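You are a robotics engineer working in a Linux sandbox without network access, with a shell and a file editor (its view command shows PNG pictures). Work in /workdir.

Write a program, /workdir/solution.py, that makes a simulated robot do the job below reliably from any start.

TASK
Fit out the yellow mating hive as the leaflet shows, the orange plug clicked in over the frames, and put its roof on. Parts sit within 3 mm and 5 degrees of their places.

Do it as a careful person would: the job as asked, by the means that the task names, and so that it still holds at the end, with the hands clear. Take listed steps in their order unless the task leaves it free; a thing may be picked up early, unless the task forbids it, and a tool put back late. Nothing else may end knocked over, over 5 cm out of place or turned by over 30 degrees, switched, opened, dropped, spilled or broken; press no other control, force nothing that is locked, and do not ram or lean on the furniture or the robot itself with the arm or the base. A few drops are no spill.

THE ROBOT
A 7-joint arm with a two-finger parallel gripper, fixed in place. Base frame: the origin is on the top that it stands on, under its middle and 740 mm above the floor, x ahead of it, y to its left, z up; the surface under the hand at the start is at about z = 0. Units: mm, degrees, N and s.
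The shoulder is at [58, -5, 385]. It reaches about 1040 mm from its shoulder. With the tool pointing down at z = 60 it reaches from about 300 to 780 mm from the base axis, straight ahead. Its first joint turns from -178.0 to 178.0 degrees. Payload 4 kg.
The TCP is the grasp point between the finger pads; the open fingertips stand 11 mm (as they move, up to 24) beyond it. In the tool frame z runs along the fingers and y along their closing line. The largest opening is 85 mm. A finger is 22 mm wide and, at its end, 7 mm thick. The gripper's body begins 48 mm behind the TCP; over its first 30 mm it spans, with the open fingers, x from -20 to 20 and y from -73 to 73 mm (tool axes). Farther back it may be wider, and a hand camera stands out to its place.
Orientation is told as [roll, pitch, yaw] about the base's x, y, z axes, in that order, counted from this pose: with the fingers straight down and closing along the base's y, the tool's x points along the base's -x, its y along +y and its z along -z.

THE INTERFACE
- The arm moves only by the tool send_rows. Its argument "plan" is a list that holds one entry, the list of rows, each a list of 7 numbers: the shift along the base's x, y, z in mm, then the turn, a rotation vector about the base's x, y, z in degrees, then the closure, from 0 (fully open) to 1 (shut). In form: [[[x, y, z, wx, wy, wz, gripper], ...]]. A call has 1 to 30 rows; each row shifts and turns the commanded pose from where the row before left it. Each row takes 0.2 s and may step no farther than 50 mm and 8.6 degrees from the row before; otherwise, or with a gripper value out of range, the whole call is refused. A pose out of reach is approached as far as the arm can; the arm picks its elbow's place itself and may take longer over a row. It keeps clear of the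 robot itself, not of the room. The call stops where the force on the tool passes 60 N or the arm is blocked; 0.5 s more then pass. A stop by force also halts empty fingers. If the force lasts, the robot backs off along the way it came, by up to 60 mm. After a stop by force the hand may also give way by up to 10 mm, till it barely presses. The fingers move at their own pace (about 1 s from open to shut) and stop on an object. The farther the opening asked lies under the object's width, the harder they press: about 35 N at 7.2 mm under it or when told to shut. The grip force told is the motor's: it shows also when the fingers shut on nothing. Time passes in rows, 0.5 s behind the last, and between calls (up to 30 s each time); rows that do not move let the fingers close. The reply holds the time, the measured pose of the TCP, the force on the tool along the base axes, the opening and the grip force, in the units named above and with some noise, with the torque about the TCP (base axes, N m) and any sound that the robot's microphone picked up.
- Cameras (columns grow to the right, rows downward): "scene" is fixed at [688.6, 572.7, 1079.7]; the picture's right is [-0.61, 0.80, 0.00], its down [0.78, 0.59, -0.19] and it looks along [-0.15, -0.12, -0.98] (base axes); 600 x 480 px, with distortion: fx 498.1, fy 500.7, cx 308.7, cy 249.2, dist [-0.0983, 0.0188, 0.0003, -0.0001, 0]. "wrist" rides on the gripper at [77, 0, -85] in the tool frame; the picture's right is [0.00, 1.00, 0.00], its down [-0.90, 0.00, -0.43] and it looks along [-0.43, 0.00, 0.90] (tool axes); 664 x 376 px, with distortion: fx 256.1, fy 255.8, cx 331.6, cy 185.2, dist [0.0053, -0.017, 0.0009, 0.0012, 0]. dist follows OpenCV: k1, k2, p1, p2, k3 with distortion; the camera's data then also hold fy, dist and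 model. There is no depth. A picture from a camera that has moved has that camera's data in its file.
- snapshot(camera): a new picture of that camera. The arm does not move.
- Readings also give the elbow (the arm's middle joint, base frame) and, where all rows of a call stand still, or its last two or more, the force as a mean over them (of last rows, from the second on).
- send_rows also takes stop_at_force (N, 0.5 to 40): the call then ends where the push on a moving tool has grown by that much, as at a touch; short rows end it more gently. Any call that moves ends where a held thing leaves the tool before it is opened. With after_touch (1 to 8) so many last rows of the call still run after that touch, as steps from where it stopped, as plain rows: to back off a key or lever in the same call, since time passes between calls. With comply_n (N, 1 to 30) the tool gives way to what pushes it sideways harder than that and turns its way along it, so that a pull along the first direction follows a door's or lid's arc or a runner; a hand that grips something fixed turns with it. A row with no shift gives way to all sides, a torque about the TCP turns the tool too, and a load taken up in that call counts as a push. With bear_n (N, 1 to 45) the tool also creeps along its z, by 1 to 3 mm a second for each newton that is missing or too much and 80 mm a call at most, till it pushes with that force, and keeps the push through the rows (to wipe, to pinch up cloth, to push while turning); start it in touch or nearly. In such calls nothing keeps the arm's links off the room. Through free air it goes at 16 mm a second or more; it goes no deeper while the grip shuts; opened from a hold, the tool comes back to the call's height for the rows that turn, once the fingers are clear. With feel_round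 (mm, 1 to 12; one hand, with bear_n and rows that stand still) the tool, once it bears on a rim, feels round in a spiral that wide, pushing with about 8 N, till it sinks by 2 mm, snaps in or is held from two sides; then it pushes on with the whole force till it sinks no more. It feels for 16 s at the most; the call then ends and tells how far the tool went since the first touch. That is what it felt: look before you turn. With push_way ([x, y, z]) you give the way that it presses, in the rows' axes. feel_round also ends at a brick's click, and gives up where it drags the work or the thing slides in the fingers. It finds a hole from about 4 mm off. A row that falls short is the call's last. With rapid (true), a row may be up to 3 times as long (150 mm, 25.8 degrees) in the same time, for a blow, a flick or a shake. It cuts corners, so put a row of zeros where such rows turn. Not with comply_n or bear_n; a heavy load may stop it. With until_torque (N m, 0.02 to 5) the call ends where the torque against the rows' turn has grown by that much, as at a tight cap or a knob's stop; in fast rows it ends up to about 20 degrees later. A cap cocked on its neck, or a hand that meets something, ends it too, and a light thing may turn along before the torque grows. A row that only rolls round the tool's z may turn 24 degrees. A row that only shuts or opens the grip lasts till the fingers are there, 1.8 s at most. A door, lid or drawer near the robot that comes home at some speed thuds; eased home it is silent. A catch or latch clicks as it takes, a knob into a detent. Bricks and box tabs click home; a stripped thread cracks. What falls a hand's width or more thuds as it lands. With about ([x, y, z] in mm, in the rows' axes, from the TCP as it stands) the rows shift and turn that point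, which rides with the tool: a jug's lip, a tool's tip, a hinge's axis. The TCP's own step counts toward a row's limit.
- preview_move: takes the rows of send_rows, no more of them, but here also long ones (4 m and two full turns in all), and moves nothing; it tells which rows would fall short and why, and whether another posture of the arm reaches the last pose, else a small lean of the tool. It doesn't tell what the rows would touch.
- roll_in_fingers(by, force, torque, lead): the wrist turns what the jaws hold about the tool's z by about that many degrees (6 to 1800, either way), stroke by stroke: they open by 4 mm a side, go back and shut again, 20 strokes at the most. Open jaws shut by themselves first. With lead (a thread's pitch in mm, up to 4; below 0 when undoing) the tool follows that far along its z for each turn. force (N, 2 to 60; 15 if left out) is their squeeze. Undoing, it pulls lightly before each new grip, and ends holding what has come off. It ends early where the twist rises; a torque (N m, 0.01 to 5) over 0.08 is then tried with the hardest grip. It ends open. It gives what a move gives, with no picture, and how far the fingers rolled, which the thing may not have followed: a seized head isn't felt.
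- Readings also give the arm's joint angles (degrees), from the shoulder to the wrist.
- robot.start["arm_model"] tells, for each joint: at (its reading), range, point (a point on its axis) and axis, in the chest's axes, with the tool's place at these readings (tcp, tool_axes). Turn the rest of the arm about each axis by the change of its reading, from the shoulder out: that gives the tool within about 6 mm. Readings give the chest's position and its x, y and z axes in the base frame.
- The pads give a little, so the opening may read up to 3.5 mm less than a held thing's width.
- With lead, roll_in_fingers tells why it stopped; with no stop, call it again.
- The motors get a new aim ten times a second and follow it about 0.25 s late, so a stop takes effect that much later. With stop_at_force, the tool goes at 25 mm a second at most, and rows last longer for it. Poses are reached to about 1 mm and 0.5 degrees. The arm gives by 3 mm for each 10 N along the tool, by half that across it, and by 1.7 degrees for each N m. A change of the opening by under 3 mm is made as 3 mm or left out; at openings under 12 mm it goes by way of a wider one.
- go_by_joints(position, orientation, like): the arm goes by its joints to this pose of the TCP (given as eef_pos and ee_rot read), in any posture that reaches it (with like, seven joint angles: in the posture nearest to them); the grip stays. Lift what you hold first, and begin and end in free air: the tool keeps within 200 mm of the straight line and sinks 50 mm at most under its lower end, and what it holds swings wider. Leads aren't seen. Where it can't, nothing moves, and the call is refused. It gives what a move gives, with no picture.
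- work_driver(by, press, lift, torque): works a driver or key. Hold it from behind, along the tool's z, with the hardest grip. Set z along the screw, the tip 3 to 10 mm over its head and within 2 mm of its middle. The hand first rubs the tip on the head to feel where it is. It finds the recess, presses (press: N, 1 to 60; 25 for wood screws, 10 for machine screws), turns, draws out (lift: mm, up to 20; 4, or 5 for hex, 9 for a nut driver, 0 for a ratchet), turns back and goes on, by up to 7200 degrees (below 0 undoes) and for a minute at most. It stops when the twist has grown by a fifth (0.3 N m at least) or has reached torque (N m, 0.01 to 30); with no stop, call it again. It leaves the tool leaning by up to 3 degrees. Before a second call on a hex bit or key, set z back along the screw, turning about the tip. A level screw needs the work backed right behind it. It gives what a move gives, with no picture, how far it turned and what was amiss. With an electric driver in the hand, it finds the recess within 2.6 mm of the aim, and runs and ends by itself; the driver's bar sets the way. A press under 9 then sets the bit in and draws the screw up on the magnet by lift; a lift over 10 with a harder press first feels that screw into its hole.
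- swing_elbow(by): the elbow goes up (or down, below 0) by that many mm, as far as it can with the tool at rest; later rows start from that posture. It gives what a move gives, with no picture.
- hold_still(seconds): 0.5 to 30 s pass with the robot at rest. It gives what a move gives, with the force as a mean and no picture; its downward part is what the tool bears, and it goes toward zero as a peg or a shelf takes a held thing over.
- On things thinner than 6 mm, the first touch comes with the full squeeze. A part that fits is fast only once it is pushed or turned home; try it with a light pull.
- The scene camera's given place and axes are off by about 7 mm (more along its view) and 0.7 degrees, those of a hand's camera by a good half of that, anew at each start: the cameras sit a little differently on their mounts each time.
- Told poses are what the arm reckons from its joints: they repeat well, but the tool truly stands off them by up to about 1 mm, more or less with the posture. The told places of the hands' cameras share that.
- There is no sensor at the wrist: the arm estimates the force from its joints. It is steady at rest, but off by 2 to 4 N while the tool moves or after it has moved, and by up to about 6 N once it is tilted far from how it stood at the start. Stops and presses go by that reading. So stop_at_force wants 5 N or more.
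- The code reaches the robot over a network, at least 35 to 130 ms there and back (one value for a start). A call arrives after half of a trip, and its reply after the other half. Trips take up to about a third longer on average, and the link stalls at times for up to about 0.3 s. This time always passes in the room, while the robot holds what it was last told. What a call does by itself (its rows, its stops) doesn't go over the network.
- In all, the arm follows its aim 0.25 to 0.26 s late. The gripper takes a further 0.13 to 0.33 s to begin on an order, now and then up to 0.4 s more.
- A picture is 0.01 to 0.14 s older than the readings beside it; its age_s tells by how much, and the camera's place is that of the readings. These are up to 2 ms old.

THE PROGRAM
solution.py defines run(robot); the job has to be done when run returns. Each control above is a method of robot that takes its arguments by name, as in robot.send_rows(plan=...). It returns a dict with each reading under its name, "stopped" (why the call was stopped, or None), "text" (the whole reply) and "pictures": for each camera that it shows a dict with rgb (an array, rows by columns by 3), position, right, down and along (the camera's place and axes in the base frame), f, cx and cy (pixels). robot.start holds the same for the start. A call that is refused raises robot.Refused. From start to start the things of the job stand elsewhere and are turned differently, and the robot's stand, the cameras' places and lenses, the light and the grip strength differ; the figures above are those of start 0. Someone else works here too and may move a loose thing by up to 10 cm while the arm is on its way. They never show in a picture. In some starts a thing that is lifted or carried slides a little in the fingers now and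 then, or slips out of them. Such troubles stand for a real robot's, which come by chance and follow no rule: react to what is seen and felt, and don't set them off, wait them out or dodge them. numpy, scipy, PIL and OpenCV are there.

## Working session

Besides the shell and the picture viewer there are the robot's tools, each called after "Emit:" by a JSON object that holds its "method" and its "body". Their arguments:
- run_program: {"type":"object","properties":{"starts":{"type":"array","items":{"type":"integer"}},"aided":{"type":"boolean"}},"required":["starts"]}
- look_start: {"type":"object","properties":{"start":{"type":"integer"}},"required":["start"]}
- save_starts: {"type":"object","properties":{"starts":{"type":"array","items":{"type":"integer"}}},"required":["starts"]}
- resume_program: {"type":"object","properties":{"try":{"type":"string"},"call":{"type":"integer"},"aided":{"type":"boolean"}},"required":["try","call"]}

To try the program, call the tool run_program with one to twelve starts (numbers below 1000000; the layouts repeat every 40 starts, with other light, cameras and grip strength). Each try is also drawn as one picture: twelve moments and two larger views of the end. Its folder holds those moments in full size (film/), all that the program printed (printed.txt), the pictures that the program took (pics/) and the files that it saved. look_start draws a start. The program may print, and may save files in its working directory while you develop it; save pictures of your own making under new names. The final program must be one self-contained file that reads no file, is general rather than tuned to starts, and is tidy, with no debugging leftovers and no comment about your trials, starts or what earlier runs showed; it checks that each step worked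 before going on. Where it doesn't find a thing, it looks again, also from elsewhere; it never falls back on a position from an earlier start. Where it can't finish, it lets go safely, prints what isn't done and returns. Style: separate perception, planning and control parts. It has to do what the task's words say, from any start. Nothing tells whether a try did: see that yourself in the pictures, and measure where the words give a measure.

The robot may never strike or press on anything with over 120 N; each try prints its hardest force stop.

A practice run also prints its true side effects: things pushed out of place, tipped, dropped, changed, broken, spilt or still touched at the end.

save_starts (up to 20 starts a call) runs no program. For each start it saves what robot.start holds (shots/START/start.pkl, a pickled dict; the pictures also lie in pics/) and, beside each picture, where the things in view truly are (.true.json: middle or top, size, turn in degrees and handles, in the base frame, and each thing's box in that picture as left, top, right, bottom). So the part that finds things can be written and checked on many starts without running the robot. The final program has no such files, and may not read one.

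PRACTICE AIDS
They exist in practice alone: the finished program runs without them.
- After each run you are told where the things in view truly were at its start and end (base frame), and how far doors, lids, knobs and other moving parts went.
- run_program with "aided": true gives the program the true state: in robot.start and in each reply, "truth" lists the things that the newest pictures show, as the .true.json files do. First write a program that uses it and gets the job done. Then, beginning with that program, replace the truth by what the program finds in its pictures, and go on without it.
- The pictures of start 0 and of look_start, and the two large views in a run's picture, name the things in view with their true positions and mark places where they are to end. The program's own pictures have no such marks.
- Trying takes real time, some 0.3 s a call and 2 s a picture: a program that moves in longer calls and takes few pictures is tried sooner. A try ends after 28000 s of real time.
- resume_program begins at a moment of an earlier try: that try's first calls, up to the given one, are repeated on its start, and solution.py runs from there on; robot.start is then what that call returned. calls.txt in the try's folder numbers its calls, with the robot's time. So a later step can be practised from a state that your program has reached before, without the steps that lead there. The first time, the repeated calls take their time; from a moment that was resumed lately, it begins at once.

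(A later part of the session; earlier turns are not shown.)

```bash
cd /workdir/dev; cat p4_kit.py
```

```text
# How far a pose may be off, along and about the axes.
FLAT = (12, 12, 0.05, 0.02, 0.02, 8)
ON_TABLE = (12, 12, 0.6, 0.2, 0.2, 8)  # as the arm's own errors make it seem
IN_SLOT = (2, 3, 2, 2, 2, 2)
IN_HAND = (0.5, 0.7, 1.5, 0.4, 3, 0.4)
SLIPPED = (4, 0.7, 6, 0.5, 6, 0.5)
ADRIFT = (8, 8, 8, 8, 8, 8)
WORKSPACE = 1150

# A fitted pose, the share of its border that the pictures bear out, and how many points of that border show.
Fit = collections.namedtuple("Fit", "share count pose")
NO_FIT = Fit(0.0, 0, None)


def table_doubt(view):
    return ON_TABLE if view.tool is not None and view.camera.calibrated else FLAT


def best_of(fits):
    return max(fits, key=lambda found: found.share * found.count ** 0.25, default=NO_FIT)


def spots(view, marks, radius, height, others, near):
    """Places on the table over which the picture shows a patch of these materials, the likeliest first."""
    centre, span = (np.zeros(2), WORKSPACE) if near is None else near
    cell = np.clip(radius / 12, 3, 8)
    steps = np.arange(-span - radius, span + radius, cell)
    x, y = np.meshgrid(centre[0] + steps, centre[1] + steps)
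    points = np.stack([x, y, 0 * x + height], -1)
    uv, rays = view.project(points), points - view.pose[:3, 3]
    cover = np.max([lookup(view.likeness(mark), uv) for mark in marks], 0)
    cover *= view.shows(uv, 0) & (unit(rays) @ view.pose[:3, 2] > 0.45)
    marked = cover > 0.1
    cover[marked] *= np.isinf(view.cast(others, unit(rays[marked]))[0])
    core, wide = (cv2.GaussianBlur(cover, (0, 0), size * radius / cell) for size in (0.45, 1.0))
    patch = core - 0.9 * wide
    peak = (patch == cv2.dilate(patch, np.ones((7, 7)))) & (patch > 0.03) & (np.hypot(x - centre[0], y - centre[1]) < span)
    return points[peak][np.argsort(-patch[peak])]


def bar_handles(width):
    """A hanging part is taken across its top bar, or by a lug when it lies flat."""
    return [Handle((0, 0, -5), "x", width, (0, -25, 25))] + [
        Handle((0, y, -5), "z", 10, (0, -6, 6), range(0, 360, 10)) for y in (-61, 61)]


class Kit:
    """Where the things are, as far as the pictures have shown."""

    def __init__(self):
        self.bench = None
        self.hand = Thing("hand", finger_shape(85))
        self.leaflet = Thing("leaflet", LEAFLET, [PAPER], [LEAFLET_LEAN])
        self.hive = Thing("hive", HIVE, [YELLOW, LINER])
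        self.rack = Thing("rack", RACK, [PINE, COMB, BROWN])
        self.rest = Thing("plug rest", REST, [BROWN], period=0)
        self.gate = Thing("gate", GATE, [RED], [turn(x=75.56), turn(x=-90)], handles=[
            Handle((0, -1.5, 76), "x", 50, tilts=range(-60, 61, 5)),
            Handle((0, -1.5, 55), "x", 50, tilts=range(-110, 111, 10)),
            Handle((0, -1.5, 15), "x", 50, tilts=range(40, 321, 10)),
            Handle((0, -12, 72), "x", 26, tilts=range(-90, 91, 10)),
            Handle((0, -1.5, 40), "z", 80, tilts=range(0, 360, 20))])
        self.feeder = Thing("feeder", FEEDER, [BLUE], [turn(), turn(y=90), turn(x=90)], 180, [
            Handle((0, 0, 83), "y", 12), Handle((0, 0, 70), "x", 50, (-35, 35), range(-110, 111, 10))])
        self.excluder = Thing("excluder", EXCLUDER, [WHITE], [turn(y=88.64), turn(x=83.25)], 180, bar_handles(8))
        self.frames = [Thing(f"frame {number}", FRAME, [PINE, COMB], [turn(y=88.5), turn(x=80.3), turn()], 180,
                             bar_handles(14)) for number in (1, 2, 3, 4)]
        twists = (0, -12, 12, -24, 24)
        self.board = Thing("crown board", BOARD, [PLY], handles=[
            Handle((0, 0, 17), "x", 12, (0, -22, 22), twists=twists), Handle((0, 0, 17), "y", 76)])
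        self.plug = Thing("plug", PLUG, [ORANGE], [turn(y=90), turn(y=62.6), turn(y=180)], 0, [
            Handle((0, 0, 9), "y", 27.5, tilts=range(-180, 180, 5))])
        self.roof = Thing("roof", ROOF, [BROWN], period=180, handles=[
            Handle((0, 0, 53), "y", 18, (0, -18, 18, -34, 34), twists=twists)])
        self.slotted = self.frames + [self.excluder]
        for thing, place in zip(self.slotted, RACK_FRAMES + [RACK_EXCLUDER]):
            thing.carrier, thing.local = self.rack, place
        self.things = [self.hive, self.feeder, self.board, self.rack, self.roof, self.leaflet, self.gate, self.plug,
                       self.rest, self.excluder] + self.frames

    def bodies(self, *without):
        """Shape and pose of all known things but these and what they carry."""
        return [(thing.shape, thing.pose) for thing in self.things
                if thing.known and not any(thing is other or thing.rides(other) for other in without)]

    def obstacles(self, *without):
        """The bodies, the robot's stand, and the wall, which runs behind the robot and the leaflet."""
        fixed = [(STAND, np.eye(4))]
        if self.leaflet.known:
            top = carry(self.leaflet.pose, (0, 0, 307))
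            mirrored = np.cross(top, self.hive.centre)[2] < 0
            fixed.append((WALL, turn(z=heading(top)) @ (shift(z=1500) @ turn(x=180) if mirrored else turn())))
        return self.bodies(*without) + fixed

    def loose(self):
        return [thing for thing in self.things if thing.carrier is None]

    def mark_bench(self):
        """Note the stretch of the bench that the things stand on: it is sure to bear a part."""
        feet = np.vstack([carry(pose, shape.skin(20)) for shape, pose in self.bodies()] + [[(60, 0, 0)]])
        self.bench = cv2.convexHull(feet[feet[:, 2] < 12, :2].astype(np.float32))

    def on_bench(self, site, margin):
        return cv2.pointPolygonTest(self.bench, (float(site[0]), float(site[1])), True) > margin

    def laden(self, thing):
        """The shape of a thing together with what it carries."""
        load = [box for other in self.things if other.carrier is thing for box in other.shape.boxes_at(other.local)]
        return Shape(thing.shape.boxes + load, thing.shape.rods) if load else thing.shape

    def overlaps(self, thing, pose, depth):
        """Whether a thing in this pose would reach deeper than that into others, or into the table."""
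        return clearance(carry(pose, thing.shape.skin(10)), self.bodies(thing), 0.0) < -depth

    # ---- fitting near a given pose

    def unknown(self, thing, sigma, pose):
        pivot = shift(*carry(pose, thing.shape.centre))
        if thing.carrier is self.hand:
            pivot = self.hand.pose @ shift(z=15) @ turn(y=heading(self.hand.pose[2, [2, 0]]))
        elif thing.carrier is not None:
            pivot[:3, :3] = thing.carrier.pose[:3, :3]
        others = [(other.shape, other.pose) for other in self.things if other.known and other is not thing]
        return Unknown(thing.shape, pose, pivot, sigma, others)

    def refit(self, views, thing, sigma, pose):
        unknown = self.unknown(thing, sigma, pose)
        fit(views, [unknown], (4, 3, 2, 1.5) if views[0].tool is None else (6, 4, 3, 2, 1.5))
        shares, counts = np.array([agreement(view, thing.shape, unknown.pose, unknown.others + view.robot)
                                   for view in views]).T
        return Fit(shares @ counts / max(counts.sum(), 1), counts.sum(), unknown.pose)

    def calibrate(self, views):
        """Fit the cameras' errors together with the pose of the hive, which these pictures show."""
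        unknown = self.unknown(self.hive, FLAT, self.hive.pose)
        fit(views, [unknown], (8, 6, 4, 3, 2, 1.5), calibrate=True)
        self.hive.pose = unknown.pose
        for view in views:
            view.camera.calibrated = True

    def track(self, view, thing):
        """Bring a thing's pose up to date. True if seen, False if it has gone, None if the picture does not tell."""
        level, close = thing.levelled(thing.pose) if thing.carrier is None else None, view.tool is not None
        if level is not None:
            found = self.refit([view], thing, table_doubt(view), level)
        else:
            found = self.refit([view], thing, IN_SLOT, thing.pose) if close else NO_FIT
        if found.count < 25:
            return None
        if found.share < 0.6:
            other = self.shake(view, thing, thing.pose) if level is None else \
                self.find(view, thing, (thing.centre[:2], 150), level)
            if other.share > max(found.share + 0.1, 0.55) and other.count > 0.6 * found.count:
                found = other
            elif found.share < 0.45:
                return None if found.share > 0.3 else False
        if close or not np.less(thing.offset(found.pose, thing.pose), (7, 15)).all():
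            thing.pose, thing.sure = found.pose, close
        return True

    def gauge(self, view, part):
        """Measure how a part sits in the fingers; whether it shows there."""
        found = self.refit([view], part, IN_HAND, part.pose)
        if found.share < 0.6:
            tool = self.hand.pose
            turned = [tool @ turned_about(part.local, (0, 0, 15), y=angle) for angle in range(-60, 61, 4)]
            guesses = search(view, part.shape, turned, self.bodies(part) + view.robot, 24, 3.0, tool[:3, [0, 2]].T)
            other = best_of(self.refit([view], part, SLIPPED, guess) for _, guess in guesses[:5])
            found = other if other.share > found.share + 0.1 else found
        if found.share >= 0.35:
            part.pose = found.pose
        return found.share >= 0.35

    # ---- searching

    def shake(self, view, thing, pose):
        """The best fit of a thing that may lean or have slid from a pose."""
        leaning = [pose @ turned_about(np.eye(4), thing.shape.centre, y=angle) for angle in range(-20, 21, 5)]
        guesses = search(view, thing.shape, leaning, self.bodies(thing) + view.robot, 20, 2.0)
        fits = [self.refit([view], thing, IN_SLOT, guess) for _, guess in guesses]
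        return best_of(found for found in fits if not self.overlaps(thing, found.pose, 3.0))

    def find(self, view, thing, near=None, like=None):
        """The best fit of a thing on the table, `near` (place, radius) or anywhere, turned `like` a pose or anyhow."""
        shape, others = self.laden(thing), self.bodies(thing) + view.robot
        marked = np.isin(shape.material, thing.marks)
        low, high = shape.low[marked].min(0), shape.high[marked].max(0)
        middle, radius = (low + high) / 2, np.linalg.norm(np.sort(high - low)[1:]) / 2
        step = np.clip(800 / shape.radius, 4, 20)
        turns = [turn(z=yaw) @ like for yaw in step * np.arange(-(50 // step), 50 // step + 1)] if like is not None else [
            turn(z=yaw) @ rest for rest in thing.rests
            for yaw in np.arange(0, max(thing.period, 1) if abs(rest[2, 2]) > 0.99 else 360, step)]
        turns, fits = [shift(*-carry(pose, middle)[:2]) @ pose for pose in turns], []
        for spot in spots(view, thing.marks, radius, carry(turns[0], middle)[2], others, near)[:8]:
            gap, tried = np.clip(0.06 * shape.radius * view.scale(spot), 1.3, 2.5), []
            for _, pose in search(view, shape, shift(*spot[:2]) @ np.array(turns), others, 0.5 * radius + 5, gap):
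                if len(tried) < 4 and all(thing.offset(pose, other)[1] > 25 for other in tried):
                    tried.append(pose)
                    unknown = Unknown(shape, pose, shift(*carry(pose, shape.centre)), table_doubt(view), others)
                    fit([view], [unknown], (5, 4, 3, 2, 1.5))
                    share, count = agreement(view, shape, unknown.pose, others)
                    framed = view.shows(view.project(carry(unknown.pose, shape.skin(20)))).mean()
                    fits.append(Fit(share * min(1.0, 0.5 + framed), count, unknown.pose))
            if best_of(fits).share > 0.65:
                break
        return best_of(fits)

    def spot(self, view, thing, near=None):
        """Search the table for a thing, by default all round the hive; whether it was found."""
        if near is None and self.hive.known and thing is not self.hive:
            near = self.hive.centre[:2], 520 if thing is self.leaflet else 700
        found = self.find(view, thing, near)
        if found.share > 0.5:
            thing.pose, thing.sure = found.pose, False
        return found.share > 0.5

    def update(self, view):
        """Look for all things on the table in a picture of the whole bench."""
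        for thing in self.loose():
            if self.track(view, thing) is False if thing.known else thing.last is None:
                thing.sure = False
                self.spot(view, thing)

    def recover(self, views, thing, hints):
        """Search close pictures for a part that has fallen, also where the hints say; whether it was found."""
        near = carry(thing.last, thing.shape.centre)[:2], 200
        guesses = [self.find(view, thing, near) for view in views]
        guesses += [self.shake(view, thing, hint) for view in views for hint in hints]
        fits = [self.refit(views, thing, IN_SLOT, guess.pose) for guess in guesses if guess.share > 0.4]
        found = best_of(found for found in fits if not self.overlaps(thing, found.pose, 3.0))
        if found.share > 0.55:
            thing.pose, thing.sure = found.pose, True
        return found.share > 0.55
```

```bash
cd /workdir/dev; cat p5_planning.py
```

```text
# =============================================================================
# Planning: the arm's kinematics, clearances, routes and grips
# =============================================================================

class Kinematics:
    """The arm as a chain of turning joints, stored for the upright posture in which all joints read zero."""

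    def __init__(self, model, chest):
        self.low, self.high = np.array(model["range"], float).T
        self.points, self.axes = np.array(model["point"]) + chest, unit(np.array(model["axis"], float))
        self.tool = shift(*(np.array(model["tcp"]) + chest))
        self.tool[:3, :3] = Rotation.from_matrix(np.transpose(model["tool_axes"])).as_matrix()
        self.tool, self.points, self.axes = (a[0] for a in self.forward(-np.array([model["at"]])))
        self.shoulder = np.r_[self.points[0, :2], self.points[1, 2]]
        self.upper, self.fore, self.hand = np.diff([self.shoulder[2], self.points[3, 2], self.points[5, 2], self.tool[2, 3]])
        self.reach = self.upper + self.fore - 7

    def forward(self, postures):
        """Tool poses, and the points and axes of the joints, for an array of postures."""
        angle = np.radians(postures)[:, :, None, None]
        frame, points, axes = np.tile(np.eye(4), (len(postures), 1, 1)), [], []
        for i, (point, axis) in enumerate(zip(self.points, self.axes)):
            points.append(frame[:, :3, :3] @ point + frame[:, :3, 3])
            axes.append(frame[:, :3, :3] @ axis)
            cross = np.cross(np.eye(3), axis)
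            frame[:, :3, :3] = frame[:, :3, :3] @ (np.eye(3) + np.sin(angle[:, i]) * cross + (1 - np.cos(angle[:, i])) * cross @ cross)
            frame[:, :3, 3] = points[-1] - frame[:, :3, :3] @ point
        return frame @ self.tool, np.stack(points, 1), np.stack(axes, 1)

    def approach(self, postures, pose, rounds):
        """The postures after least joint motion towards a tool pose, and whether they got there."""
        for _ in range(rounds):
            tool, points, axes = self.forward(postures)
            jacobian = np.concatenate([np.cross(axes, tool[:, None, :3, 3] - points) / 300, axes], 2)
            twist = np.cross(tool[:, :3, :3], pose[:3, :3], axisa=1, axisb=0).sum(1) / 2
            error = np.hstack([(pose[:3, 3] - tool[:, :3, 3]) / 300, twist])[..., None]
            step = jacobian @ np.linalg.solve(jacobian.transpose(0, 2, 1) @ jacobian + 1e-4 * np.eye(6), error)
            postures = postures + np.degrees(step[..., 0])
        return postures, np.linalg.norm(error, axis=(1, 2)) < 0.01

    def wrist(self, pose):
        return pose[..., :3, 3] - self.hand * pose[..., :3, 2] - self.shoulder

    def slack(self, pose):
        """How far the wrist is inside the shell in which it works well."""
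        wrist = self.wrist(pose)
        span = np.linalg.norm(wrist, axis=-1)
        return np.min([self.reach - span, span - 260, np.linalg.norm(wrist[..., :2], axis=-1) - 150], 0)

    def postures(self, pose):
        """Postures with the elbow more or less up that reach a tool pose."""
        if self.slack(pose) < 0:
            return np.zeros((0, 7))
        wrist = self.wrist(pose)
        span, way = np.linalg.norm(wrist), unit(wrist)
        up, swing = unit(UP - way[2] * way), np.radians(np.arange(-60, 61, 15))[:, None]
        cosine = (self.upper ** 2 + span ** 2 - self.fore ** 2) / (2 * self.upper * span)
        upper = cosine * way + np.sqrt(1 - cosine ** 2) * (np.cos(swing) * up + np.sin(swing) * np.cross(way, up))
        fore = (wrist - self.upper * upper) / self.fore
        hinge = unit(np.cross(upper, fore))
        upper_axes, fore_axes = (np.stack([np.cross(hinge, link), hinge, link], 2) for link in (upper, fore))
        with warnings.catch_warnings():
            warnings.simplefilter("ignore")
            first = Rotation.from_matrix(upper_axes).as_euler("ZYZ", degrees=True) * (1, 1, -1)
            bend = fore_axes.transpose(0, 2, 1) @ pose[:3, :3] @ self.tool[:3, :3].T
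            last = Rotation.from_matrix(bend).as_euler("ZYZ", degrees=True) * (-1, 1, -1)
        elbow = np.degrees(np.arccos(np.sum(upper * fore, 1)))[:, None]
        postures = np.vstack([np.hstack([first, elbow, c]) for c in (last, last * (1, -1, 1) + (180, 0, 180))])
        postures, reached = self.approach(postures, pose, 4)
        postures = (postures + 180) % 360 - 180
        return postures[reached & (self.margin(postures) > 0)]

    def margin(self, postures):
        """Degrees to spare before a joint comes too near its limit."""
        return np.minimum(postures - self.low, self.high - postures).min(-1) - 5

    def follow(self, postures, poses):
        """How postures change along a path of tool poses, as (paths, sound); the arm moves its joints least."""
        paths, sound = [postures], np.ones(len(postures), bool)
        for pose in poses:
            postures, reached = self.approach(postures, pose, 3)
            allowed = np.minimum(self.margin(paths[0]) - 0.5, 0)
            sound &= reached & (self.margin(postures) > allowed) & (np.abs(postures - paths[-1]).max(1) < 25)
            paths.append(postures)
            if not sound.any():
                break
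        return np.stack(paths, 1), sound

    def strain(self, paths):
        """A cost for paths of postures that come near limits or swing the elbow far aside."""
        return (np.maximum(25 - self.margin(paths), 0) ** 2 / 150 + (paths[..., 2] / 60) ** 2).max(-1)

    def links(self, postures):
        """Points along the middle of the arm, from the upper arm to the hand."""
        tool, points, _ = self.forward(postures)
        knots = [(points[:, 1] + points[:, 3]) / 2, points[:, 3], points[:, 5], tool[:, :3, 3] - 190 * tool[:, :3, 2]]
        return np.vstack([a + (b - a) * part for a, b in zip(knots, knots[1:]) for part in np.linspace(0, 1, 7)])

    def bodies(self, posture):
        """The links as rods."""
        tool, points, _ = (a[0] for a in self.forward(np.array([posture])))
        knots, result = [points[1], points[3], points[5], tool[:3, 3] - 150 * tool[:3, 2]], []
        for a, b in zip(knots, knots[1:]):
            way = unit(b - a)
            pose = shift(*a) @ turn(*unit(np.cross(UP, way)) * np.degrees(np.arccos(way[2])))
            result.append((Shape(rods=[(0, 0, 52, -45, np.linalg.norm(b - a) + 20, ROBOT)]), pose))
        return result


def hand_clearance(tool, opening, bodies, enough=8.0):
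    """The clearance of the hand; the palm, which is known less well, needs 4 mm more than the fingers."""
    fingers = clearance(carry(tool, finger_shape(round(opening)).skin(4)), bodies, enough)
    if fingers < 0:
        return fingers
    return min(fingers, clearance(carry(tool, palm_shape(round(opening)).skin(12)), bodies, enough + 4) - 4)


class Router:
    """Finds ways for the hand, and for what it holds, among the things."""

    def __init__(self, kinematics, bodies, opening, load=None):
        self.arm, self.bodies = kinematics, bodies
        parts = [finger_shape(round(opening)).skin(12), palm_shape(round(opening)).skin(25)]
        self.points = np.vstack(parts + ([] if load is None else [carry(load[1], load[0].skin(15))]))

    def free(self, poses, enough=25.0):
        return min(clearance(carry(pose, self.points), self.bodies, enough) for pose in poses)

    def arm_free(self, path):
        return clearance(self.arm.links(path), [body for body in self.bodies if body[0] is not STAND], 70.0) > 62

    def aloft(self, pose, level):
        """The pose raised till hand and load are above a level, and drawn back within easy reach."""
        lift = max(level - carry(pose, self.points)[:, 2].min(), 0)
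        wrist = self.arm.wrist(raised(pose, lift))
        radius = np.hypot(*wrist[:2])
        limit = np.sqrt(max(min(self.arm.reach, np.linalg.norm(self.arm.wrist(pose)) + 25) ** 2 - wrist[2] ** 2, 9e4))
        return shift(*(wrist[:2] * (min(radius, limit) / radius - 1)), lift) @ pose

    def sweep(self, a, b, extra_turn):
        """Poses from a to b with the wrist circling the shoulder, and the hand turning about the vertical."""
        x, y, z, w = Rotation.from_matrix(b[:3, :3] @ a[:3, :3].T).as_quat()
        spin = (np.degrees(2 * np.arctan2(z, w)) + 180) % 360 - 180
        spin -= 360 * np.sign(spin) * extra_turn
        lean = rotvec(turn(z=-spin) @ b @ inverse(a))
        start, end = (np.array([np.hypot(*self.arm.wrist(pose)[:2]), heading(self.arm.wrist(pose)), pose[2, 3]]) for pose in (a, b))
        way = end - start
        angle = np.hypot(spin, np.linalg.norm(lean))
        count = int(max((np.hypot(way[0], way[2]) + 10 * abs(way[1]) + 3 * np.linalg.norm(lean)) / 42, angle / 7.5)) + 1
        poses = [a]
        for part in np.arange(1, count + 1) / count:
            radius, bearing, height = start + way * part
            pose = turn(z=spin * part) @ turn(*lean * part) @ a
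            pose[:3, 3] = self.arm.shoulder + carry(turn(z=bearing), (radius, 0, 0)) + self.arm.hand * pose[:3, 2]
            pose[2, 3] = height
            poses.append(pose)
        return through(poses, 47.0)

    def ways(self, start, end):
        """Free ways between two poses, the shortest first; each is a list of legs."""
        ends = [self.free([start]), self.free([end])]
        for level, extra_turn in itertools.product((0, 137, 175, 230, 310), (0, 1)):
            a, b = self.aloft(start, level), self.aloft(end, level)
            legs = [line(start, a), self.sweep(a, b, extra_turn), line(b, end)]
            if self.free(legs[1]) > (20 if apart(a, b)[0] > 100 else min(20, min(ends) - 2)) \
                    and all(self.free(leg) > min(15, room - 2) for leg, room in zip(legs[::2], ends)):
                yield legs

    def route(self, postures, start, end, onward=()):
        """The best (strain, legs, first posture) by which one of the postures gets to `end` and on from there."""
        options = []
        for legs in itertools.islice(self.ways(start, end), 6):
            poses = sum(legs, []) + through([end, *onward])
            paths, sound = self.arm.follow(postures, poses)
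            for path in sorted(paths[sound], key=self.arm.strain)[:3]:
                if self.arm_free(path):
                    options.append((self.arm.strain(path) + len(poses) / 40, legs, path[0]))
                    break
            if options and options[-1][0] < 2.5:
                break
        return min(options, key=lambda option: option[0], default=None)

    def hub(self, pose):
        """A pose high over the bench, near the given one, at which the arm may change its posture."""
        pose = self.aloft(pose, 340)
        wrist = self.arm.wrist(pose)
        radius = np.hypot(*wrist[:2])
        return shift(*(wrist[:2] * (np.clip(radius, 330, 520) / radius - 1))) @ pose


class Grip:
    """A way to hold a thing: the tool's pose in the thing's frame, before and after the fingers close."""

    PAD = np.stack(np.meshgrid(np.arange(-10, 11, 2.0), [0.0], -np.arange(1, 36, 2.0)), -1).reshape(-1, 3)

    def __init__(self, shape, tip, width, twist):
        self.width, self.twist, self.tool = width, twist, tip @ shift(z=-fingertip(width))
        touching = np.ones(len(self.PAD), bool)
        for side in (-1, 1):
            inner, outer = (carry(tip, self.PAD + (0, side * (width / 2 + offset), 0)) for offset in (-0.5, 1.0))
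            touching &= (shape.distance(inner) < 0) & (shape.distance(outer) > 0)
        self.pinch = carry(tip, self.PAD[touching].mean(0) if touching.any() else np.zeros(3))
        self.cost = 7 / np.sqrt(touching.sum()) + abs(twist) / 8 if touching.sum() > 3 else np.inf
        self.before = turned_about(self.tool, self.pinch, z=twist)
        self.lever = shape.centre - self.pinch

    def poorness(self, *poses):
        """A cost for small pads and for the torque of the thing's weight about the closing line in these poses."""
        return self.cost + max(abs(np.cross(self.lever, pose[2, :3]) @ self.tool[:3, 1]) for pose in poses) / 15


@functools.lru_cache(None)
def grips_of(shape, handles):
    """All grips in which the hand touches the shape with its pads alone."""
    grips, aside = [], shift(z=1000)
    for handle in handles:
        frame = shift(*handle.point) @ {"x": turn(z=90), "y": turn(), "z": turn(x=90)}[handle.closing] @ TOOL_DOWN
        for slide, tilt, side, bite in itertools.product(handle.slides, handle.tilts, (0, 180), (12, 8, 5, 2, -1, -4)):
            tip = frame @ shift(x=slide) @ turn(y=tilt) @ turn(z=side) @ shift(z=bite)
            grip = Grip(shape, tip, handle.width, 0)
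            if grip.cost < 4 and hand_clearance(aside @ grip.tool, grip.width + 4, [(shape, aside)], 2.0) > 1.2:
                grips += [Grip(shape, tip, handle.width, twist) if twist else grip for twist in handle.twists]
    return grips


HOVER = 70.0
SLANTS = [carry(turn(z=yaw), (1, 0, 1)) for yaw in range(0, 360, 45)]

# A held thing is brought to `entry` mm over its place, and measured again `low` mm over it.
Place = collections.namedtuple("Place", "pose entry low cost", defaults=[30.0, 8.0, 0.0])
# The hand comes and goes with this opening along `way`, a vector that rises by 1.
Room = collections.namedtuple("Room", "cost opening way")
Plan = collections.namedtuple("Plan", "cost grip start place taking leaving onward")


class Planner:
    """Chooses how to take a thing so that it can be brought to one of several places."""

    def __init__(self, kinematics, kit):
        self.arm, self.kit = kinematics, kit

    @staticmethod
    def lifts(thing, start, bodies):
        """The ways, as (cost, way), along which a thing can be lifted from where it is."""
        skin, own = carry(start, thing.shape.skin(6)), start[:3, 2] / max(start[2, 2], 0.1)
        ways = [(0.0, own)] * int(0.9 < start[2, 2] < 0.999) + [(0.0, UP)] + [(1.5, way) for way in SLANTS]
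        enough = min(clearance(skin + UP, bodies, 1.0), 1.0) - 1.5
        free = [(cost, way) for cost, way in ways
                if all(clearance(skin + height * way, bodies, 1.0) > enough for height in (6, 15, 30, 50, HOVER))]
        return free or ways[:1]

    @staticmethod
    def room(tool, width, margins, bodies, own, ways=((0.0, UP),)):
        """The best room for the hand to come to a tool pose round the body `own`, or to leave it."""
        best, shut = Room(np.inf, None, UP), hand_clearance(tool, width, bodies)
        for margin in margins if shut >= 0.8 else ():
            opening = min(width + 2 * margin, 85)
            least = min(shut, hand_clearance(tool, opening, bodies))
            for cost, way in ways if least >= 0.8 else ():
                stroke = (raised(tool, height, way) for height in (0, 12, 30, 50, HOVER))
                if all(hand_clearance(pose, opening, bodies + [own], 1.0) >= 0.8 for pose in stroke):
                    cost += 2 / least + 1.5 / margin
                    best = Room(cost, opening, way) if cost < best.cost else best
                    break
            if least > 5 and best.opening:
                break
        return best

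    def taking(self, thing, start, grip, bodies, ways):
        """The room for picking a thing up; a twisted grip also needs room for the thing to turn."""
        for share in (0.5, 1.0) if grip.twist else ():
            turned = start @ turned_about(np.eye(4), grip.pinch, z=share * grip.twist)
            if clearance(carry(turned, thing.shape.skin(15)) + 4 * UP, bodies, 4.0) < 3:
                return Room(np.inf, None, UP)
        margins = (30, 20) if grip.twist else (9, 6, 4, 2.5)
        return self.room(start @ grip.before, grip.width, margins, bodies, (thing.shape, start), ways)

    def leaving(self, thing, place, grip, bodies):
        return self.room(place.pose @ grip.tool, grip.width, (6, 4, 2.5), bodies, (thing.shape, place.pose))

    def ease(self, tools, height):
        """A cost for how near the limits of reach a vertical stroke above each tool pose lies."""
        slack = np.minimum(self.arm.slack(tools), self.arm.slack(raised(tools, height)))
        cost = 6 / (np.abs(slack) + 6) + 0.8 * (1 + tools[..., 2, 2])
        return np.where((slack < 0) | (tools[..., 2, 2] > -0.3), np.inf, cost)

    def stroke(self, tool, top, router):
        """The postures in which the arm can go down to a tool pose, and up again."""
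        paths, sound = self.arm.follow(self.arm.postures(top), through([top, tool, top]))
        return np.array([path[0] for path in paths[sound] if router.arm_free(path)]).reshape(-1, 7)

    def carrying(self, thing, grip, pick, way, place, bodies):
        """A cost for the arm's postures from the pick to the place, and the way if it needs no change of posture."""
        router = Router(self.arm, bodies, grip.width, (thing.shape, inverse(grip.tool)))
        put, hover = place.pose @ grip.tool, raised(pick, HOVER, way)
        postures = self.stroke(pick, hover, router)
        if not len(postures) or not len(self.stroke(put, raised(put, place.entry), router)):
            return np.inf, []
        route = router.route(postures, hover, raised(put, place.entry), [put])
        return (2.5, []) if route is None else (min(route[0] / 4, 2.0), sum(route[1], []) + [put])

    def plan(self, thing, start, places, grips):
        """The best plan to bring a thing from a pose to one of the places with one of the grips, or None."""
        bodies = self.kit.obstacles(thing)
        costs = np.array([self.ease(place.pose @ np.array([grip.tool for grip in grips]), place.entry) + place.cost
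                          for place in places])
        costs += self.ease(start @ np.array([grip.before for grip in grips]), HOVER)
        costs += [grip.poorness(start, places[0].pose) for grip in grips]
        ways, rooms, plans = self.lifts(thing, start, bodies), {}, []
        for index, number in zip(*np.unravel_index(np.argsort(costs, axis=None), costs.shape)):
            cost, grip, place = costs[index, number], grips[number], places[index]
            best = min((plan.cost for plan in plans), default=np.inf)
            if cost + 1.0 >= best or len(plans) > 12:
                break
            taking = rooms[number] = rooms.get(number) or self.taking(thing, start, grip, bodies, ways)
            if cost + taking.cost < best:
                leaving = self.leaving(thing, place, grip, bodies)
                cost += taking.cost + leaving.cost
                if cost < best:
                    strain, onward = self.carrying(thing, grip, start @ grip.before, taking.way, place, bodies)
                    if strain < np.inf:
                        plans.append(Plan(cost + strain, grip, start, place, taking, leaving, onward))
        return min(plans, key=lambda plan: plan.cost, default=None)

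    @staticmethod
    def spread(grips, pose, rate):
        """For each turn of the hand the best grip that `rate` finds usable, with its cost."""
        found = {}
        for grip in sorted(grips, key=lambda grip: grip.poorness(pose)):
            kind = tuple(np.round(grip.before[:3, :3], 2).flat)
            if kind not in found:
                cost = grip.cost + rate(grip)
                found.update({kind: (grip, cost)} if cost < np.inf else {})
        return [grip for grip, _ in found.values()], np.array([cost for _, cost in found.values()])

    def takers(self, thing, start, grips):
        """A spread of the grips with which a thing can be picked up, and their costs."""
        bodies = self.kit.obstacles(thing)
        ways = self.lifts(thing, start, bodies)

        def rate(grip):
            cost = self.ease(start @ grip.before, HOVER)
            return cost + self.taking(thing, start, grip, bodies, ways).cost if cost < np.inf else cost
        return self.spread(grips, start, rate)

    def givers(self, thing, places, grips):
        """A spread of the grips with which a thing can be put in one of the places, and their costs."""
        bodies = self.kit.obstacles(thing)

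        def rate(grip):
            costs = [self.ease(place.pose @ grip.tool, place.entry) + place.cost for place in places]
            costs = (costs[i] + self.leaving(thing, places[i], grip, bodies).cost
                     for i in np.argsort(costs)[:5] if costs[i] < np.inf)
            return next((cost for cost in costs if cost < np.inf), np.inf)
        return self.spread([grip for grip in grips if not grip.twist], places[0].pose, rate)

    def stage(self, thing, start, places, grips):
        """A plan that lays a thing down on the table where one of the grips can take it to a place, or None."""
        givers = self.givers(thing, places, grips)
        takers = self.takers(thing, start, grips_of(thing.shape, thing.handles))
        if not givers[0] or not takers[0]:
            return None
        centre, steps = thing.shape.centre, np.arange(-520, 521, 40)
        sites = carry(start, centre)[:2] + np.array(list(itertools.product(steps, steps)))
        sites = [site for site in sites if self.kit.on_bench(site, 0.5 * thing.shape.radius + 10)]
        turns = [turn(z=yaw) @ shift(*-carry(rest, centre)[:2]) @ rest @ twin
                 for rest in thing.rests for twin in thing.twins for yaw in range(0, 360, 20)]
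        poses = (np.array([shift(*site) for site in sites])[:, None] @ np.array(turns)).reshape(-1, 4, 4)
        costs = np.linalg.norm((poses - start)[:, :3] @ np.r_[centre, 1], axis=1) / 500
        costs += np.linalg.norm(rotvec(poses @ inverse(start)), axis=1) / 300
        for spread, cost in (takers, givers):
            eases = np.array([self.ease(poses @ grip.tool, HOVER) for grip in spread])
            costs += np.sort(eases + cost[:, None], axis=0)[:3].mean(0)
        bodies, skin, plans, tried = self.kit.obstacles(thing), thing.shape.skin(20), [], []
        for pose in poses[np.argsort(costs)[:np.isfinite(costs).sum()]]:
            if clearance(carry(pose, skin) * (1, 1, 0.5) + 25 * UP, bodies, 25.0) < 22 \
                    or any(within(pose, other, 50, 30) for other in tried):
                continue
            tried.append(pose)
            second = self.plan(thing, pose, places, givers[0])
            first = second and self.plan(thing, start, [Place(pose)], takers[0])
            if first:
                plans.append(first._replace(cost=first.cost + second.cost))
            if len(plans) >= 5 or len(tried) > 150:
                break
        return min(plans, key=lambda plan: plan.cost, default=None)

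    def vantages(self, target, distance, pose, earlier=()):
        """Tool poses from which the wrist camera sees a point anew; those near the given pose come first."""
        bodies, options, gaze = self.kit.obstacles(self.kit.hand), [], unit(np.array([-0.25, 0, 1]))
        for yaw, tilt in itertools.product(range(0, 360, 20), (-15, 0, 15, 30, 45, 60)):
            tool = turn(z=yaw) @ turn(y=tilt) @ TOOL_DOWN
            sight = tool[:3, :3] @ gaze
            tool[:3, 3] = target - distance * sight - tool[:3, :3] @ WRIST_MOUNT[:3, 3]
            if self.arm.slack(tool) > 5:
                beam = target - np.linspace(0.3, 1, 20)[:, None] * distance * sight
                cost = apart(tool, pose)[1] / 150 + 3 * (1 + sight[2]) + 20 / self.arm.slack(tool)
                cost += sum(2 * (apart(tool, other)[1] < 55) + 2 * (other[:3, :3] @ gaze @ sight > 0.92)
                            for other in earlier)
                options.append((cost + 2 * (clearance(beam, bodies, 25.0) < 20), tool))
        options.sort(key=lambda option: option[0])
        return [tool for _, tool in options if hand_clearance(tool, 85, bodies, 30.0) >= 25]

    def pokes(self, point, pose):
        """Tool poses in which the shut fingertips bear on a point from above; the easiest come first."""
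        bodies, options = self.kit.obstacles(self.kit.hand), []
        for yaw, tilt in itertools.product(range(0, 360, 20), range(-40, 41, 10)):
            edge = shift(-11 * np.sign(tilt), 0, -fingertip(0))
            tool = shift(*point) @ turn(z=yaw) @ TOOL_DOWN @ turn(y=-tilt) @ edge
            cost = self.ease(tool, 40) + abs(tilt) / 20 + apart(tool, pose)[1] / 200
            if cost < np.inf and hand_clearance(raised(tool, 5), 0, bodies) > 3:
                options.append((cost, tool))
        return [tool for _, tool in sorted(options, key=lambda option: option[0])]
```

```bash
cd /workdir/dev; cat p6_control.py p7_job.py
```

```text
# =============================================================================
# Control: moving the arm, working the fingers, taking pictures
# =============================================================================

class Trouble(Exception):
    """A step has not gone as planned."""


class Dropped(Trouble):
    """The held thing has left the fingers."""


class Control:
    """The robot, commanded by poses. `aim` is the commanded pose, and `pose` the measured one."""

    def __init__(self, robot, hand):
        self.robot, self.hand, self.clicked = robot, hand, False
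        self.note(robot.start)
        self.aim = self.pose
        self.arm = Kinematics(robot.start["arm_model"], np.array(robot.start["chest position"]))
        self.cameras = {"wrist": Camera([3, 3, 3, 0.4, 0.4, 0.4]), "scene": Camera([8, 8, 12, 0.7, 0.7, 0.7])}
        self.closure = float(np.clip(1 - self.opening / 85, 0, 1))

    def note(self, reading):
        self.reading, self.hand.pose = reading, pose_of_reading(reading)
        self.clicked |= bool(re.search(r"heard:.*(snap|click)", reading.get("text") or ""))

    @property
    def pose(self):
        return self.hand.pose

    @property
    def posture(self):
        return np.array(self.reading["joint angles"], float)

    @property
    def opening(self):
        return self.reading["gripper_width"]

    def send(self, steps, **options):
        rows = [[float(value) for value in step] + [self.closure] for step in steps]
        self.note(self.robot.send_rows(plan=[rows], **options))
        self.aim = self.pose if self.reading["stopped"] else functools.reduce(nudged, steps, self.aim)
        if "left the tool" in (self.reading["stopped"] or ""):
            raise Dropped("it slipped out of the fingers")
        return self.reading["stopped"]

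    def feel(self, poses, **options):
        """Move through the poses; why the move was stopped, or None."""
        path = through([self.aim] + list(poses), 47.0)
        steps = [difference(b, a) for a, b in zip([self.aim] + path, path)]
        for first in range(0, len(steps), 30):
            stop = self.send(steps[first:first + 30], **options)
            if stop:
                return stop
        return None

    def move(self, poses):
        stop = self.feel(poses)
        if not stop and apart(self.pose, poses[-1])[0] > 2:
            stop = self.send([np.zeros(6)])
        if stop or apart(self.pose, poses[-1])[0] > 12:
            raise Trouble(f"the arm did not get through ({stop})")

    def settle(self, pose, stride=20.0):
        """Move straight to a pose, and correct what is missing."""
        self.move(line(self.aim, pose, stride))
        for _ in range(2):
            if not within(self.pose, pose, 0.3, 0.15):
                self.aim = self.pose
                self.move([pose])

    def press(self, most):
        """Push down ever harder, giving way to the sides, till something clicks or the force is reached."""
        idle, self.clicked = np.array(self.reading["force"]), False
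        for _ in range(20):
            force = self.reading["force"] - idle
            if self.clicked or force[2] > most or self.send([np.r_[0.15 * force[:2], -1.5, 0, 0, 0]] * 2):
                break

    def swing(self, pose, posture):
        """Go by the joints to a pose in free air."""
        try:
            self.note(self.robot.go_by_joints(position=pose[:3, 3].tolist(), like=posture.tolist(),
                                              orientation=angles_of_pose(pose).tolist()))
        except self.robot.Refused as refusal:
            raise Trouble(f"the arm cannot change its posture ({refusal})")
        self.aim = self.pose

    def set_opening(self, opening):
        self.closure = float(np.clip(1 - opening / 85, 0, 1))
        self.send([np.zeros(6)])

    def look(self, name):
        self.send([np.zeros(6)])
        return self.view(name, self.robot.snapshot(camera=name)["pictures"][name])

    def view(self, name, picture):
        tool, opening = self.pose.copy(), round(min(self.opening, 85))
        if name == "wrist":
            axes = np.c_[picture["right"], picture["down"], picture["along"]]
            tool[:3, :3] = Rotation.from_matrix(axes @ WRIST_MOUNT[:3, :3].T).as_matrix()
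            self.hand.pose = tool
            return View(picture, self.cameras[name], [(finger_shape(opening), tool), (knuckle_shape(opening), tool)], tool)
        robot = [(finger_shape(opening), tool), (palm_shape(opening), tool), (STAND, np.eye(4))]
        return View(picture, self.cameras[name], robot + self.arm.bodies(self.posture))


# =============================================================================
# The job: looking, taking, placing, and the steps of the leaflet
# =============================================================================

HANG, ROOF_SEAT = 107.8, 101.5  # heights in the hive of the frames' tops and of the roof's lower edge
TOLERANCE = 2.7, 4.2

# A part, the thing that takes it, its seat there, and the places relative to that thing at which it may be let go.
# The first look at the two is taken from one of the `peeks`: steps to the side, along the closing line and along
# the base's y. `sight` tells whether the wrist camera, at a point in the part's frame, sees the part go in.
Fitting = collections.namedtuple("Fitting", "thing base seat places peeks sight",
                                 defaults=[[(0, 0)], lambda camera: True])


def fittings_of(kit):
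    """The leaflet's steps."""
    def either_way(thing, seat, entry, low, **more):
        return Fitting(thing, kit.hive, seat, [Place(seat @ twin, entry, low) for twin in thing.twins], **more)

    # The gate is let go with its foot against the wall, a little way into its guides, and slides home.
    slots = [Place(shift(GATE_X, -74.2, GUIDE_TOP - depth) @ turn(x=np.degrees(0.8 / depth)),
                   RIM + 11 - GUIDE_TOP + depth, depth + 7, 12 / depth) for depth in (22, 17, 13, 10, 7)]
    hole = shift(HOLE_X, 0, 6)
    return [
        Fitting(kit.gate, kit.hive, shift(GATE_X, -74.7, FLOOR), slots, [(0, -8)], lambda camera: camera[1] < -8),
        either_way(kit.feeder, shift(FEEDER_X, 0, FLOOR), 116, 85),
        either_way(kit.excluder, shift(EXCLUDER_X, 0, HANG), 114, 21),
        *[either_way(frame, shift(x, 0, HANG), 105, 21) for frame, x in zip(kit.frames[::-1], FRAME_X[::-1])],
        either_way(kit.board, shift(z=HANG), 25, 11, peeks=[(-50, 0), (50, 0)]),
        Fitting(kit.plug, kit.board, hole, [Place(hole @ turn(z=yaw), 34, 23) for yaw in range(0, 360, 30)],
                [(-45, 0), (45, 0)], lambda camera: camera[2] > 60),
        either_way(kit.roof, shift(z=ROOF_SEAT), 45, 36, peeks=[(-130, 0), (130, 0)])]


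class Worker:
    def __init__(self, robot):
        self.kit = Kit()
        self.control = Control(robot, self.kit.hand)
        self.planner = Planner(self.control.arm, self.kit)
        self.held, self.plan, self.hints = None, None, {}

    # ---- getting about

    def router(self):
        load = self.held and (self.held.shape, self.held.local)
        return Router(self.control.arm, self.kit.obstacles(self.kit.hand), min(self.control.opening, 85), load)

    def follow(self, route):
        for leg in route[1]:
            if apart(self.control.pose, leg[-1])[0] > 1 or len(leg) > 1:
                self.control.move(leg)

    def travel(self, end, onward=()):
        """Go through free air to a pose, in a posture from which the arm can follow the poses onward."""
        control, router = self.control, self.router()
        route = router.route(control.posture[None], control.pose, end, onward)
        if route is None:
            hub = router.hub(end)
            route = router.route(control.arm.postures(hub), hub, end, onward)
            away = router.route(control.posture[None], control.pose, router.hub(control.pose))
            if route is None or away is None:
                raise Trouble("there is no free way")
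            self.follow(away)
            control.swing(hub, route[2])
        self.follow(route)

    def travel_to_any(self, poses, depth=0.0):
        """Go to one of the first poses, if possible without a change of posture; the arm can go down from it."""
        control, router = self.control, self.router()
        if not poses:
            raise Trouble("the place is out of reach")
        routes = (router.route(control.posture[None], control.pose, pose, [raised(pose, -depth)]) for pose in poses[:8])
        route = next((route for route in routes if route), None)
        if route:
            self.follow(route)
        else:
            self.travel(poses[0], [raised(poses[0], -depth)])

    # ---- looking

    def visit(self, target, distance, earlier=()):
        """Take a picture of a point with the wrist camera, from elsewhere than the earlier ones."""
        self.travel_to_any(self.planner.vantages(target, distance, self.control.pose, [view.tool for view in earlier]))
        return self.control.look("wrist")

    def survey(self):
        """Find the things, and calibrate both cameras on the hive."""
        kit, control = self.kit, self.control
        scene = control.view("scene", control.robot.start["pictures"]["scene"])
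        kit.update(scene)
        for side in (0, 35, 70):
            if not kit.hive.known:
                control.move([turned_about(raised(control.pose, 40), control.arm.shoulder, z=-10 - side)])
                scene = control.look("scene")
                kit.update(scene)
        if not kit.hive.known:
            raise Trouble("the hive is not to be seen")
        told, views = kit.hive.pose, []
        for distance in (300, 240, 240):
            views.append(self.visit(kit.hive.centre, distance, views))
            kit.track(views[-1], kit.hive)
        if apart(told, kit.hive.pose)[0] < 35:
            scene.camera.error[:3] = scene.pose[:3, :3].T @ (kit.hive.centre - carry(told, HIVE.centre))
            scene.camera.correct()
        else:
            scene = control.look("scene")
        kit.calibrate([scene] + views)
        for thing in kit.loose()[1:]:
            if thing.known:
                thing.pose = kit.hive.pose @ inverse(told) @ thing.pose
        kit.update(scene)
        kit.update(control.look("scene"))
        for thing in kit.loose():
            if not thing.known and thing is not kit.rest:
                self.hunt(thing)
        kit.mark_bench()

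    def review(self, view, centre):
        """Bring what stands near a point up to date."""
        for thing in self.kit.things:
            if thing.known and thing is not self.held and not thing.rides(self.kit.hive) \
                    and thing.shape.distance(carry(inverse(thing.pose), [centre]))[0] < 90:
                if self.kit.track(view, thing) is False:
                    self.doubt(thing)

    def doubt(self, thing):
        """Note that a thing is not where it was thought to be."""
        thing.sure = False
        if thing.carrier is not None or thing.levelled(thing.pose) is None:
            self.hints.setdefault(thing, []).append(thing.pose)
            thing.lose()

    def inspect(self, thing):
        """Find a thing on the table in a close picture, or lose it."""
        views = []
        while len(views) < 2 and not thing.sure:
            views.append(self.visit(thing.centre, 170 + thing.shape.radius, views))
            like = thing.levelled(thing.pose) if thing is self.kit.hive else None
            found = self.kit.find(views[-1], thing, (thing.centre[:2], 130), like)
            if found.share > 0.5:
                thing.pose, thing.sure = found.pose, True
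                self.review(views[-1], thing.centre)
        if not thing.sure:
            thing.lose()

    def hunt(self, thing):
        """Look for a lost thing: round its last place, in the scene camera's picture, then all over the bench."""
        kit, views = self.kit, []
        while thing.last is not None and len(views) < 3:
            views.append(self.visit(np.r_[carry(thing.last, thing.shape.centre)[:2], 50], 280, views))
            if len(views) > 1 and kit.recover(views, thing, self.hints.get(thing, [])):
                return self.review(views[-1], thing.centre)
        middle = kit.hive.pose if kit.hive.known else kit.hive.last
        way = unit(middle[:3, 3] * (1, 1, 0))
        for back, aside in ((None, None), (250, 200), (250, -200), (0, 250), (-150, 0), (0, -250)):
            if back is None:
                kit.spot(self.control.look("scene"), thing)
            else:
                site = middle[:3, 3] - back * way + aside * np.cross(UP, way)
                kit.spot(self.visit(site, 430), thing, (site[:2], 380))
            if thing.known:
                self.inspect(thing)
            if thing.known:
                return None

    def locate(self, thing):
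        """Make sure of where a part is, and of what is round it."""
        kit = self.kit
        kit.update(self.control.look("scene"))
        for other in dict.fromkeys([thing.carrier or thing, kit.hive] + kit.things):
            needed = other in (thing.carrier or thing, kit.hive)
            if needed and other.known and not other.sure:
                self.inspect(other)
            if not other.known and other.carrier is None and (needed or other.last is not None):
                self.hunt(other)
                other.last = other.last if needed else None
        if not thing.known or not kit.hive.known:
            raise Trouble(f"the {(thing if kit.hive.known else kit.hive).name} is not to be seen")

    def seated(self, fitting):
        thing, base = fitting.thing, fitting.base
        return thing.known and thing.sure and base.known \
            and np.less(thing.offset(thing.pose, base.pose @ fitting.seat), TOLERANCE).all()

    def verify(self, *fittings):
        """Measure parts that should be in their seats, looking from elsewhere where they do not seem to be."""
        kit, views = self.kit, []
        target = np.mean([carry(fitting.base.pose @ fitting.seat, fitting.thing.shape.centre) for fitting in fittings], 0)
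        for fitting in fittings:
            fitting.thing.sure = False
        for number in range(3):
            open_ones = [fitting for fitting in fittings if not self.seated(fitting)]
            if not open_ones:
                return
            views.append(self.visit(target, 230, views) if number or len(fittings) > 1 else self.control.look("wrist"))
            if kit.track(views[-1], kit.hive) is not False:
                for fitting in open_ones:
                    for thing in dict.fromkeys([fitting.base, fitting.thing]).keys() - {kit.hive}:
                        kit.track(views[-1], thing)
        for fitting in fittings:
            if not fitting.thing.sure:
                self.doubt(fitting.thing)

    # ---- taking and placing

    def choose(self, fitting):
        """A plan that takes a part to its seat, or else to the table; with the place in the base's frame, or None."""
        thing, base = fitting.thing, fitting.base
        places = [place._replace(pose=base.pose @ place.pose) for place in fitting.places]
        grips = [grip for grip in grips_of(thing.shape, thing.handles) if fitting.sight((grip.tool @ WRIST_MOUNT)[:3, 3])]
        plan = self.planner.plan(thing, thing.pose, places, grips)
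        if plan is not None:
            return plan, inverse(base.pose) @ plan.place.pose
        plan = self.planner.stage(thing, thing.pose, places, grips)
        if plan is None:
            raise Trouble(f"the {thing.name} cannot be brought to its place")
        return plan, None

    def take(self, thing, plan):
        """Pick a thing up; whether it was still where the plan has it."""
        kit, control, way = self.kit, self.control, plan.taking.way
        tool = plan.start @ plan.grip.before
        control.set_opening(plan.taking.opening)
        self.travel(raised(tool, HOVER, way), [tool, raised(tool, HOVER, way)] + plan.onward)
        before = [(other, other.pose) for other in kit.things if other.known]
        self.review(control.look("wrist"), thing.centre)
        if not (thing.carrier or thing).sure \
                or not all(other.known and within(other.pose, pose, 8, 6) for other, pose in before):
            return False
        tool = thing.pose @ plan.grip.before
        control.settle(raised(tool, 35, way))
        if not control.feel(line(control.pose, tool, 5), stop_at_force=8):
            control.settle(tool)
        if within(control.pose, tool, 3, 3):
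            control.set_opening(0)
            if -4.5 < control.opening - plan.grip.width < 2.5:
                self.held, self.plan, self.hints[thing] = thing, plan._replace(start=thing.pose), [thing.pose]
                thing.carrier, thing.local = kit.hand, inverse(plan.grip.tool)
                control.move(line(control.pose, raised(tool, 30, way), 10) + [raised(tool, HOVER, way)])
                return True
            control.set_opening(plan.taking.opening)
        control.move(line(control.pose, raised(control.pose, HOVER, way), 15))
        self.doubt(thing)
        raise Trouble(f"the {thing.name} could not be gripped")

    def gauge(self, base=None):
        """Measure the held part and the thing that takes it in one picture; what `track` says of that thing."""
        view = self.control.look("wrist")
        if not self.kit.gauge(view, self.held) and self.control.opening < max(self.plan.grip.width - 5, 1):
            raise Dropped(f"the {self.held.name} is no longer in the fingers")
        if base is None:
            return None
        seen = self.kit.track(view, self.kit.hive)
        return seen if base is self.kit.hive or seen is False else self.kit.track(view, base)

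    def let_go(self, opening, carrier, way=UP):
        control = self.control
        control.set_opening(opening)
        self.held.ride(carrier)
        self.held.sure, self.held = False, None
        control.move(line(control.pose, raised(control.pose, 20, way), 7) + [raised(control.pose, HOVER, way)])

    def lay_down(self, pose, opening, way=UP):
        """Set the held thing down in a pose."""
        control, thing = self.control, self.held
        self.travel(raised(pose, 30, way) @ inverse(thing.local), [pose @ inverse(thing.local)])
        self.gauge()
        tool = pose @ inverse(thing.local)
        control.settle(raised(tool, 30, way))
        if not control.feel(line(control.pose, raised(tool, 6, way), 4), stop_at_force=8):
            control.feel(line(control.pose, raised(tool, -1.5), 1.5), stop_at_force=6)
        self.let_go(opening, None, way)
        if within(thing.pose, pose, 5, 5):
            thing.pose = pose
        if thing.levelled(thing.pose) is None:
            self.doubt(thing)

    def insert(self, fitting, local):
        """Lower the held part to a pose in the base's frame, measuring both on the way, and let it go."""
        kit, control, thing, base, place = self.kit, self.control, self.held, fitting.base, self.plan.place
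        bearing = base.pose[:3, 1] * 1.5 * (thing is kit.gate)

        def tool(height, aside=np.zeros(3)):
            return shift(*aside) @ raised(base.pose @ local, height) @ inverse(thing.local)

        def peek():
            router, across = self.router(), unit(tool(0)[:3, 1] * (1, 1, 0))
            poses = [tool(place.entry, a * across + b * base.pose[:3, 1]) for a, b in fitting.peeks]
            return max(poses, key=lambda pose: min(control.arm.slack(pose), 4 * router.free([pose])))

        for _ in range(5):
            aim = tool(0)
            if within(control.pose, peek(), 15, 8):
                control.settle(peek())
            else:
                self.travel(peek(), [tool(place.low), aim])
            if not self.gauge(base):
                control.move([self.router().aloft(control.pose, 230)])
                kit.update(control.look("scene"))
                kit.track(self.visit(kit.hive.centre, 330), kit.hive)
            elif within(tool(0), aim, 4, 2.5):
                break
        else:
            raise Trouble(f"the {base.name} is not to be seen under the {thing.name}")
        control.settle(peek())
        for _ in range(4):
            if not control.feel(line(control.pose, tool(place.low), 5), stop_at_force=8):
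                self.gauge(base)
                control.settle(tool(place.low))
                control.feel([tool(place.low - 4, bearing)] * bool(bearing.any()) +
                             line(tool(place.low - 4, bearing), tool(-1.5, bearing), 1.5), stop_at_force=7)
                self.gauge(base)
                missing = (inverse(base.pose @ local) @ thing.pose)[:3, 3]
                if np.hypot(*missing[:2]) < 2.5 and missing[2] < 3.5 and apart(control.pose, tool(0))[1] < 4:
                    self.let_go(self.plan.leaving.opening, base)
                    self.hints[thing] = [thing.pose, base.pose @ fitting.seat]
                    thing.local = min((fitting.seat @ twin for twin in thing.twins), key=lambda seat: apart(seat, local)[1])
                    return
            control.move([raised(control.pose, 12)])
            self.gauge(base)
            control.settle(tool(max((control.pose - tool(0))[2, 3], place.low)))
        raise Trouble(f"the {thing.name} does not go in")

    def regain(self, trouble):
        """Get the hand empty and clear after a trouble."""
        control, thing = self.control, self.held
        try:
            if thing is not None and not isinstance(trouble, Dropped):
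                control.feel([self.router().aloft(control.pose, 137)], stop_at_force=15)
                self.lay_down(self.plan.start, self.plan.taking.opening, self.plan.taking.way)
        except Dropped:
            pass
        except Trouble:
            control.feel([raised(control.pose, -thing.centre[2])], stop_at_force=6)
            control.set_opening(self.plan.taking.opening)
        if self.held is not None:
            self.held = None
            self.doubt(thing)
        control.feel([self.router().aloft(control.pose, 150)])

    # ---- the steps

    def fit_part(self, fitting):
        """Bring a part into its seat, starting afresh after each trouble."""
        thing, trouble = fitting.thing, Trouble(f"the {fitting.thing.name} does not stay in its place")
        for _ in range(12):
            try:
                if not self.seated(fitting):
                    self.locate(thing)
                if self.seated(fitting):
                    return thing.ride(fitting.base)
                plan, local = self.choose(fitting)
                if not self.take(thing, plan):
                    continue
                if local is None:
                    self.lay_down(plan.place.pose, plan.leaving.opening)
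                else:
                    self.insert(fitting, local)
                    self.verify(fitting)
            except Trouble as error:
                trouble = error
                self.regain(error)
        raise trouble

    def press_plug(self):
        """Press on the plug's head with the shut fingertips; whether it is home."""
        plug, control = self.kit.plug, self.control
        control.set_opening(0)
        self.travel_to_any([raised(tool, 40) for tool in self.planner.pokes(carry(plug.pose, (0, 0, 16)), control.pose)], 45)
        tool = raised(control.aim, -40)
        control.settle(raised(tool, 10))
        control.feel(line(control.pose, raised(tool, -4), 1.5), stop_at_force=6)
        control.press(52)
        control.move([raised(tool, 70)])
        control.set_opening(60)
        return control.clicked

    def fit_plug(self, fitting):
        for _ in range(3):
            self.control.clicked = False
            self.fit_part(fitting)
            clicked = self.control.clicked
            clicked |= self.press_plug()
            self.verify(fitting)
            if clicked and self.seated(fitting):
                return
        raise Trouble("the plug does not click in")

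    def recheck(self, fittings):
        """Before the hive is covered, put right what has been disturbed in it."""
        self.verify(*fittings)
        for fitting in fittings:
            self.fit_part(fitting)

    def withdraw(self):
        self.control.feel([self.router().aloft(self.control.pose, 260)])

    def steps(self):
        gate, *inner, board, plug, roof = fittings_of(self.kit)
        steps = [("survey", self.survey)]
        steps += [(fitting.thing.name, functools.partial(self.fit_part, fitting)) for fitting in [gate] + inner]
        return steps + [("check of the inside", functools.partial(self.recheck, inner)),
                        ("crown board", functools.partial(self.fit_part, board)),
                        ("plug", functools.partial(self.fit_plug, plug)),
                        ("roof", functools.partial(self.fit_part, roof))]


def run(robot):
    worker = Worker(robot)
    steps = worker.steps()
    for number, (_, step) in enumerate(steps):
        try:
            step()
        except Trouble as trouble:
            print(f"Stopped: {trouble}. Not done: {', '.join(name for name, _ in steps[number:])}.")
            break
    worker.withdraw()
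```

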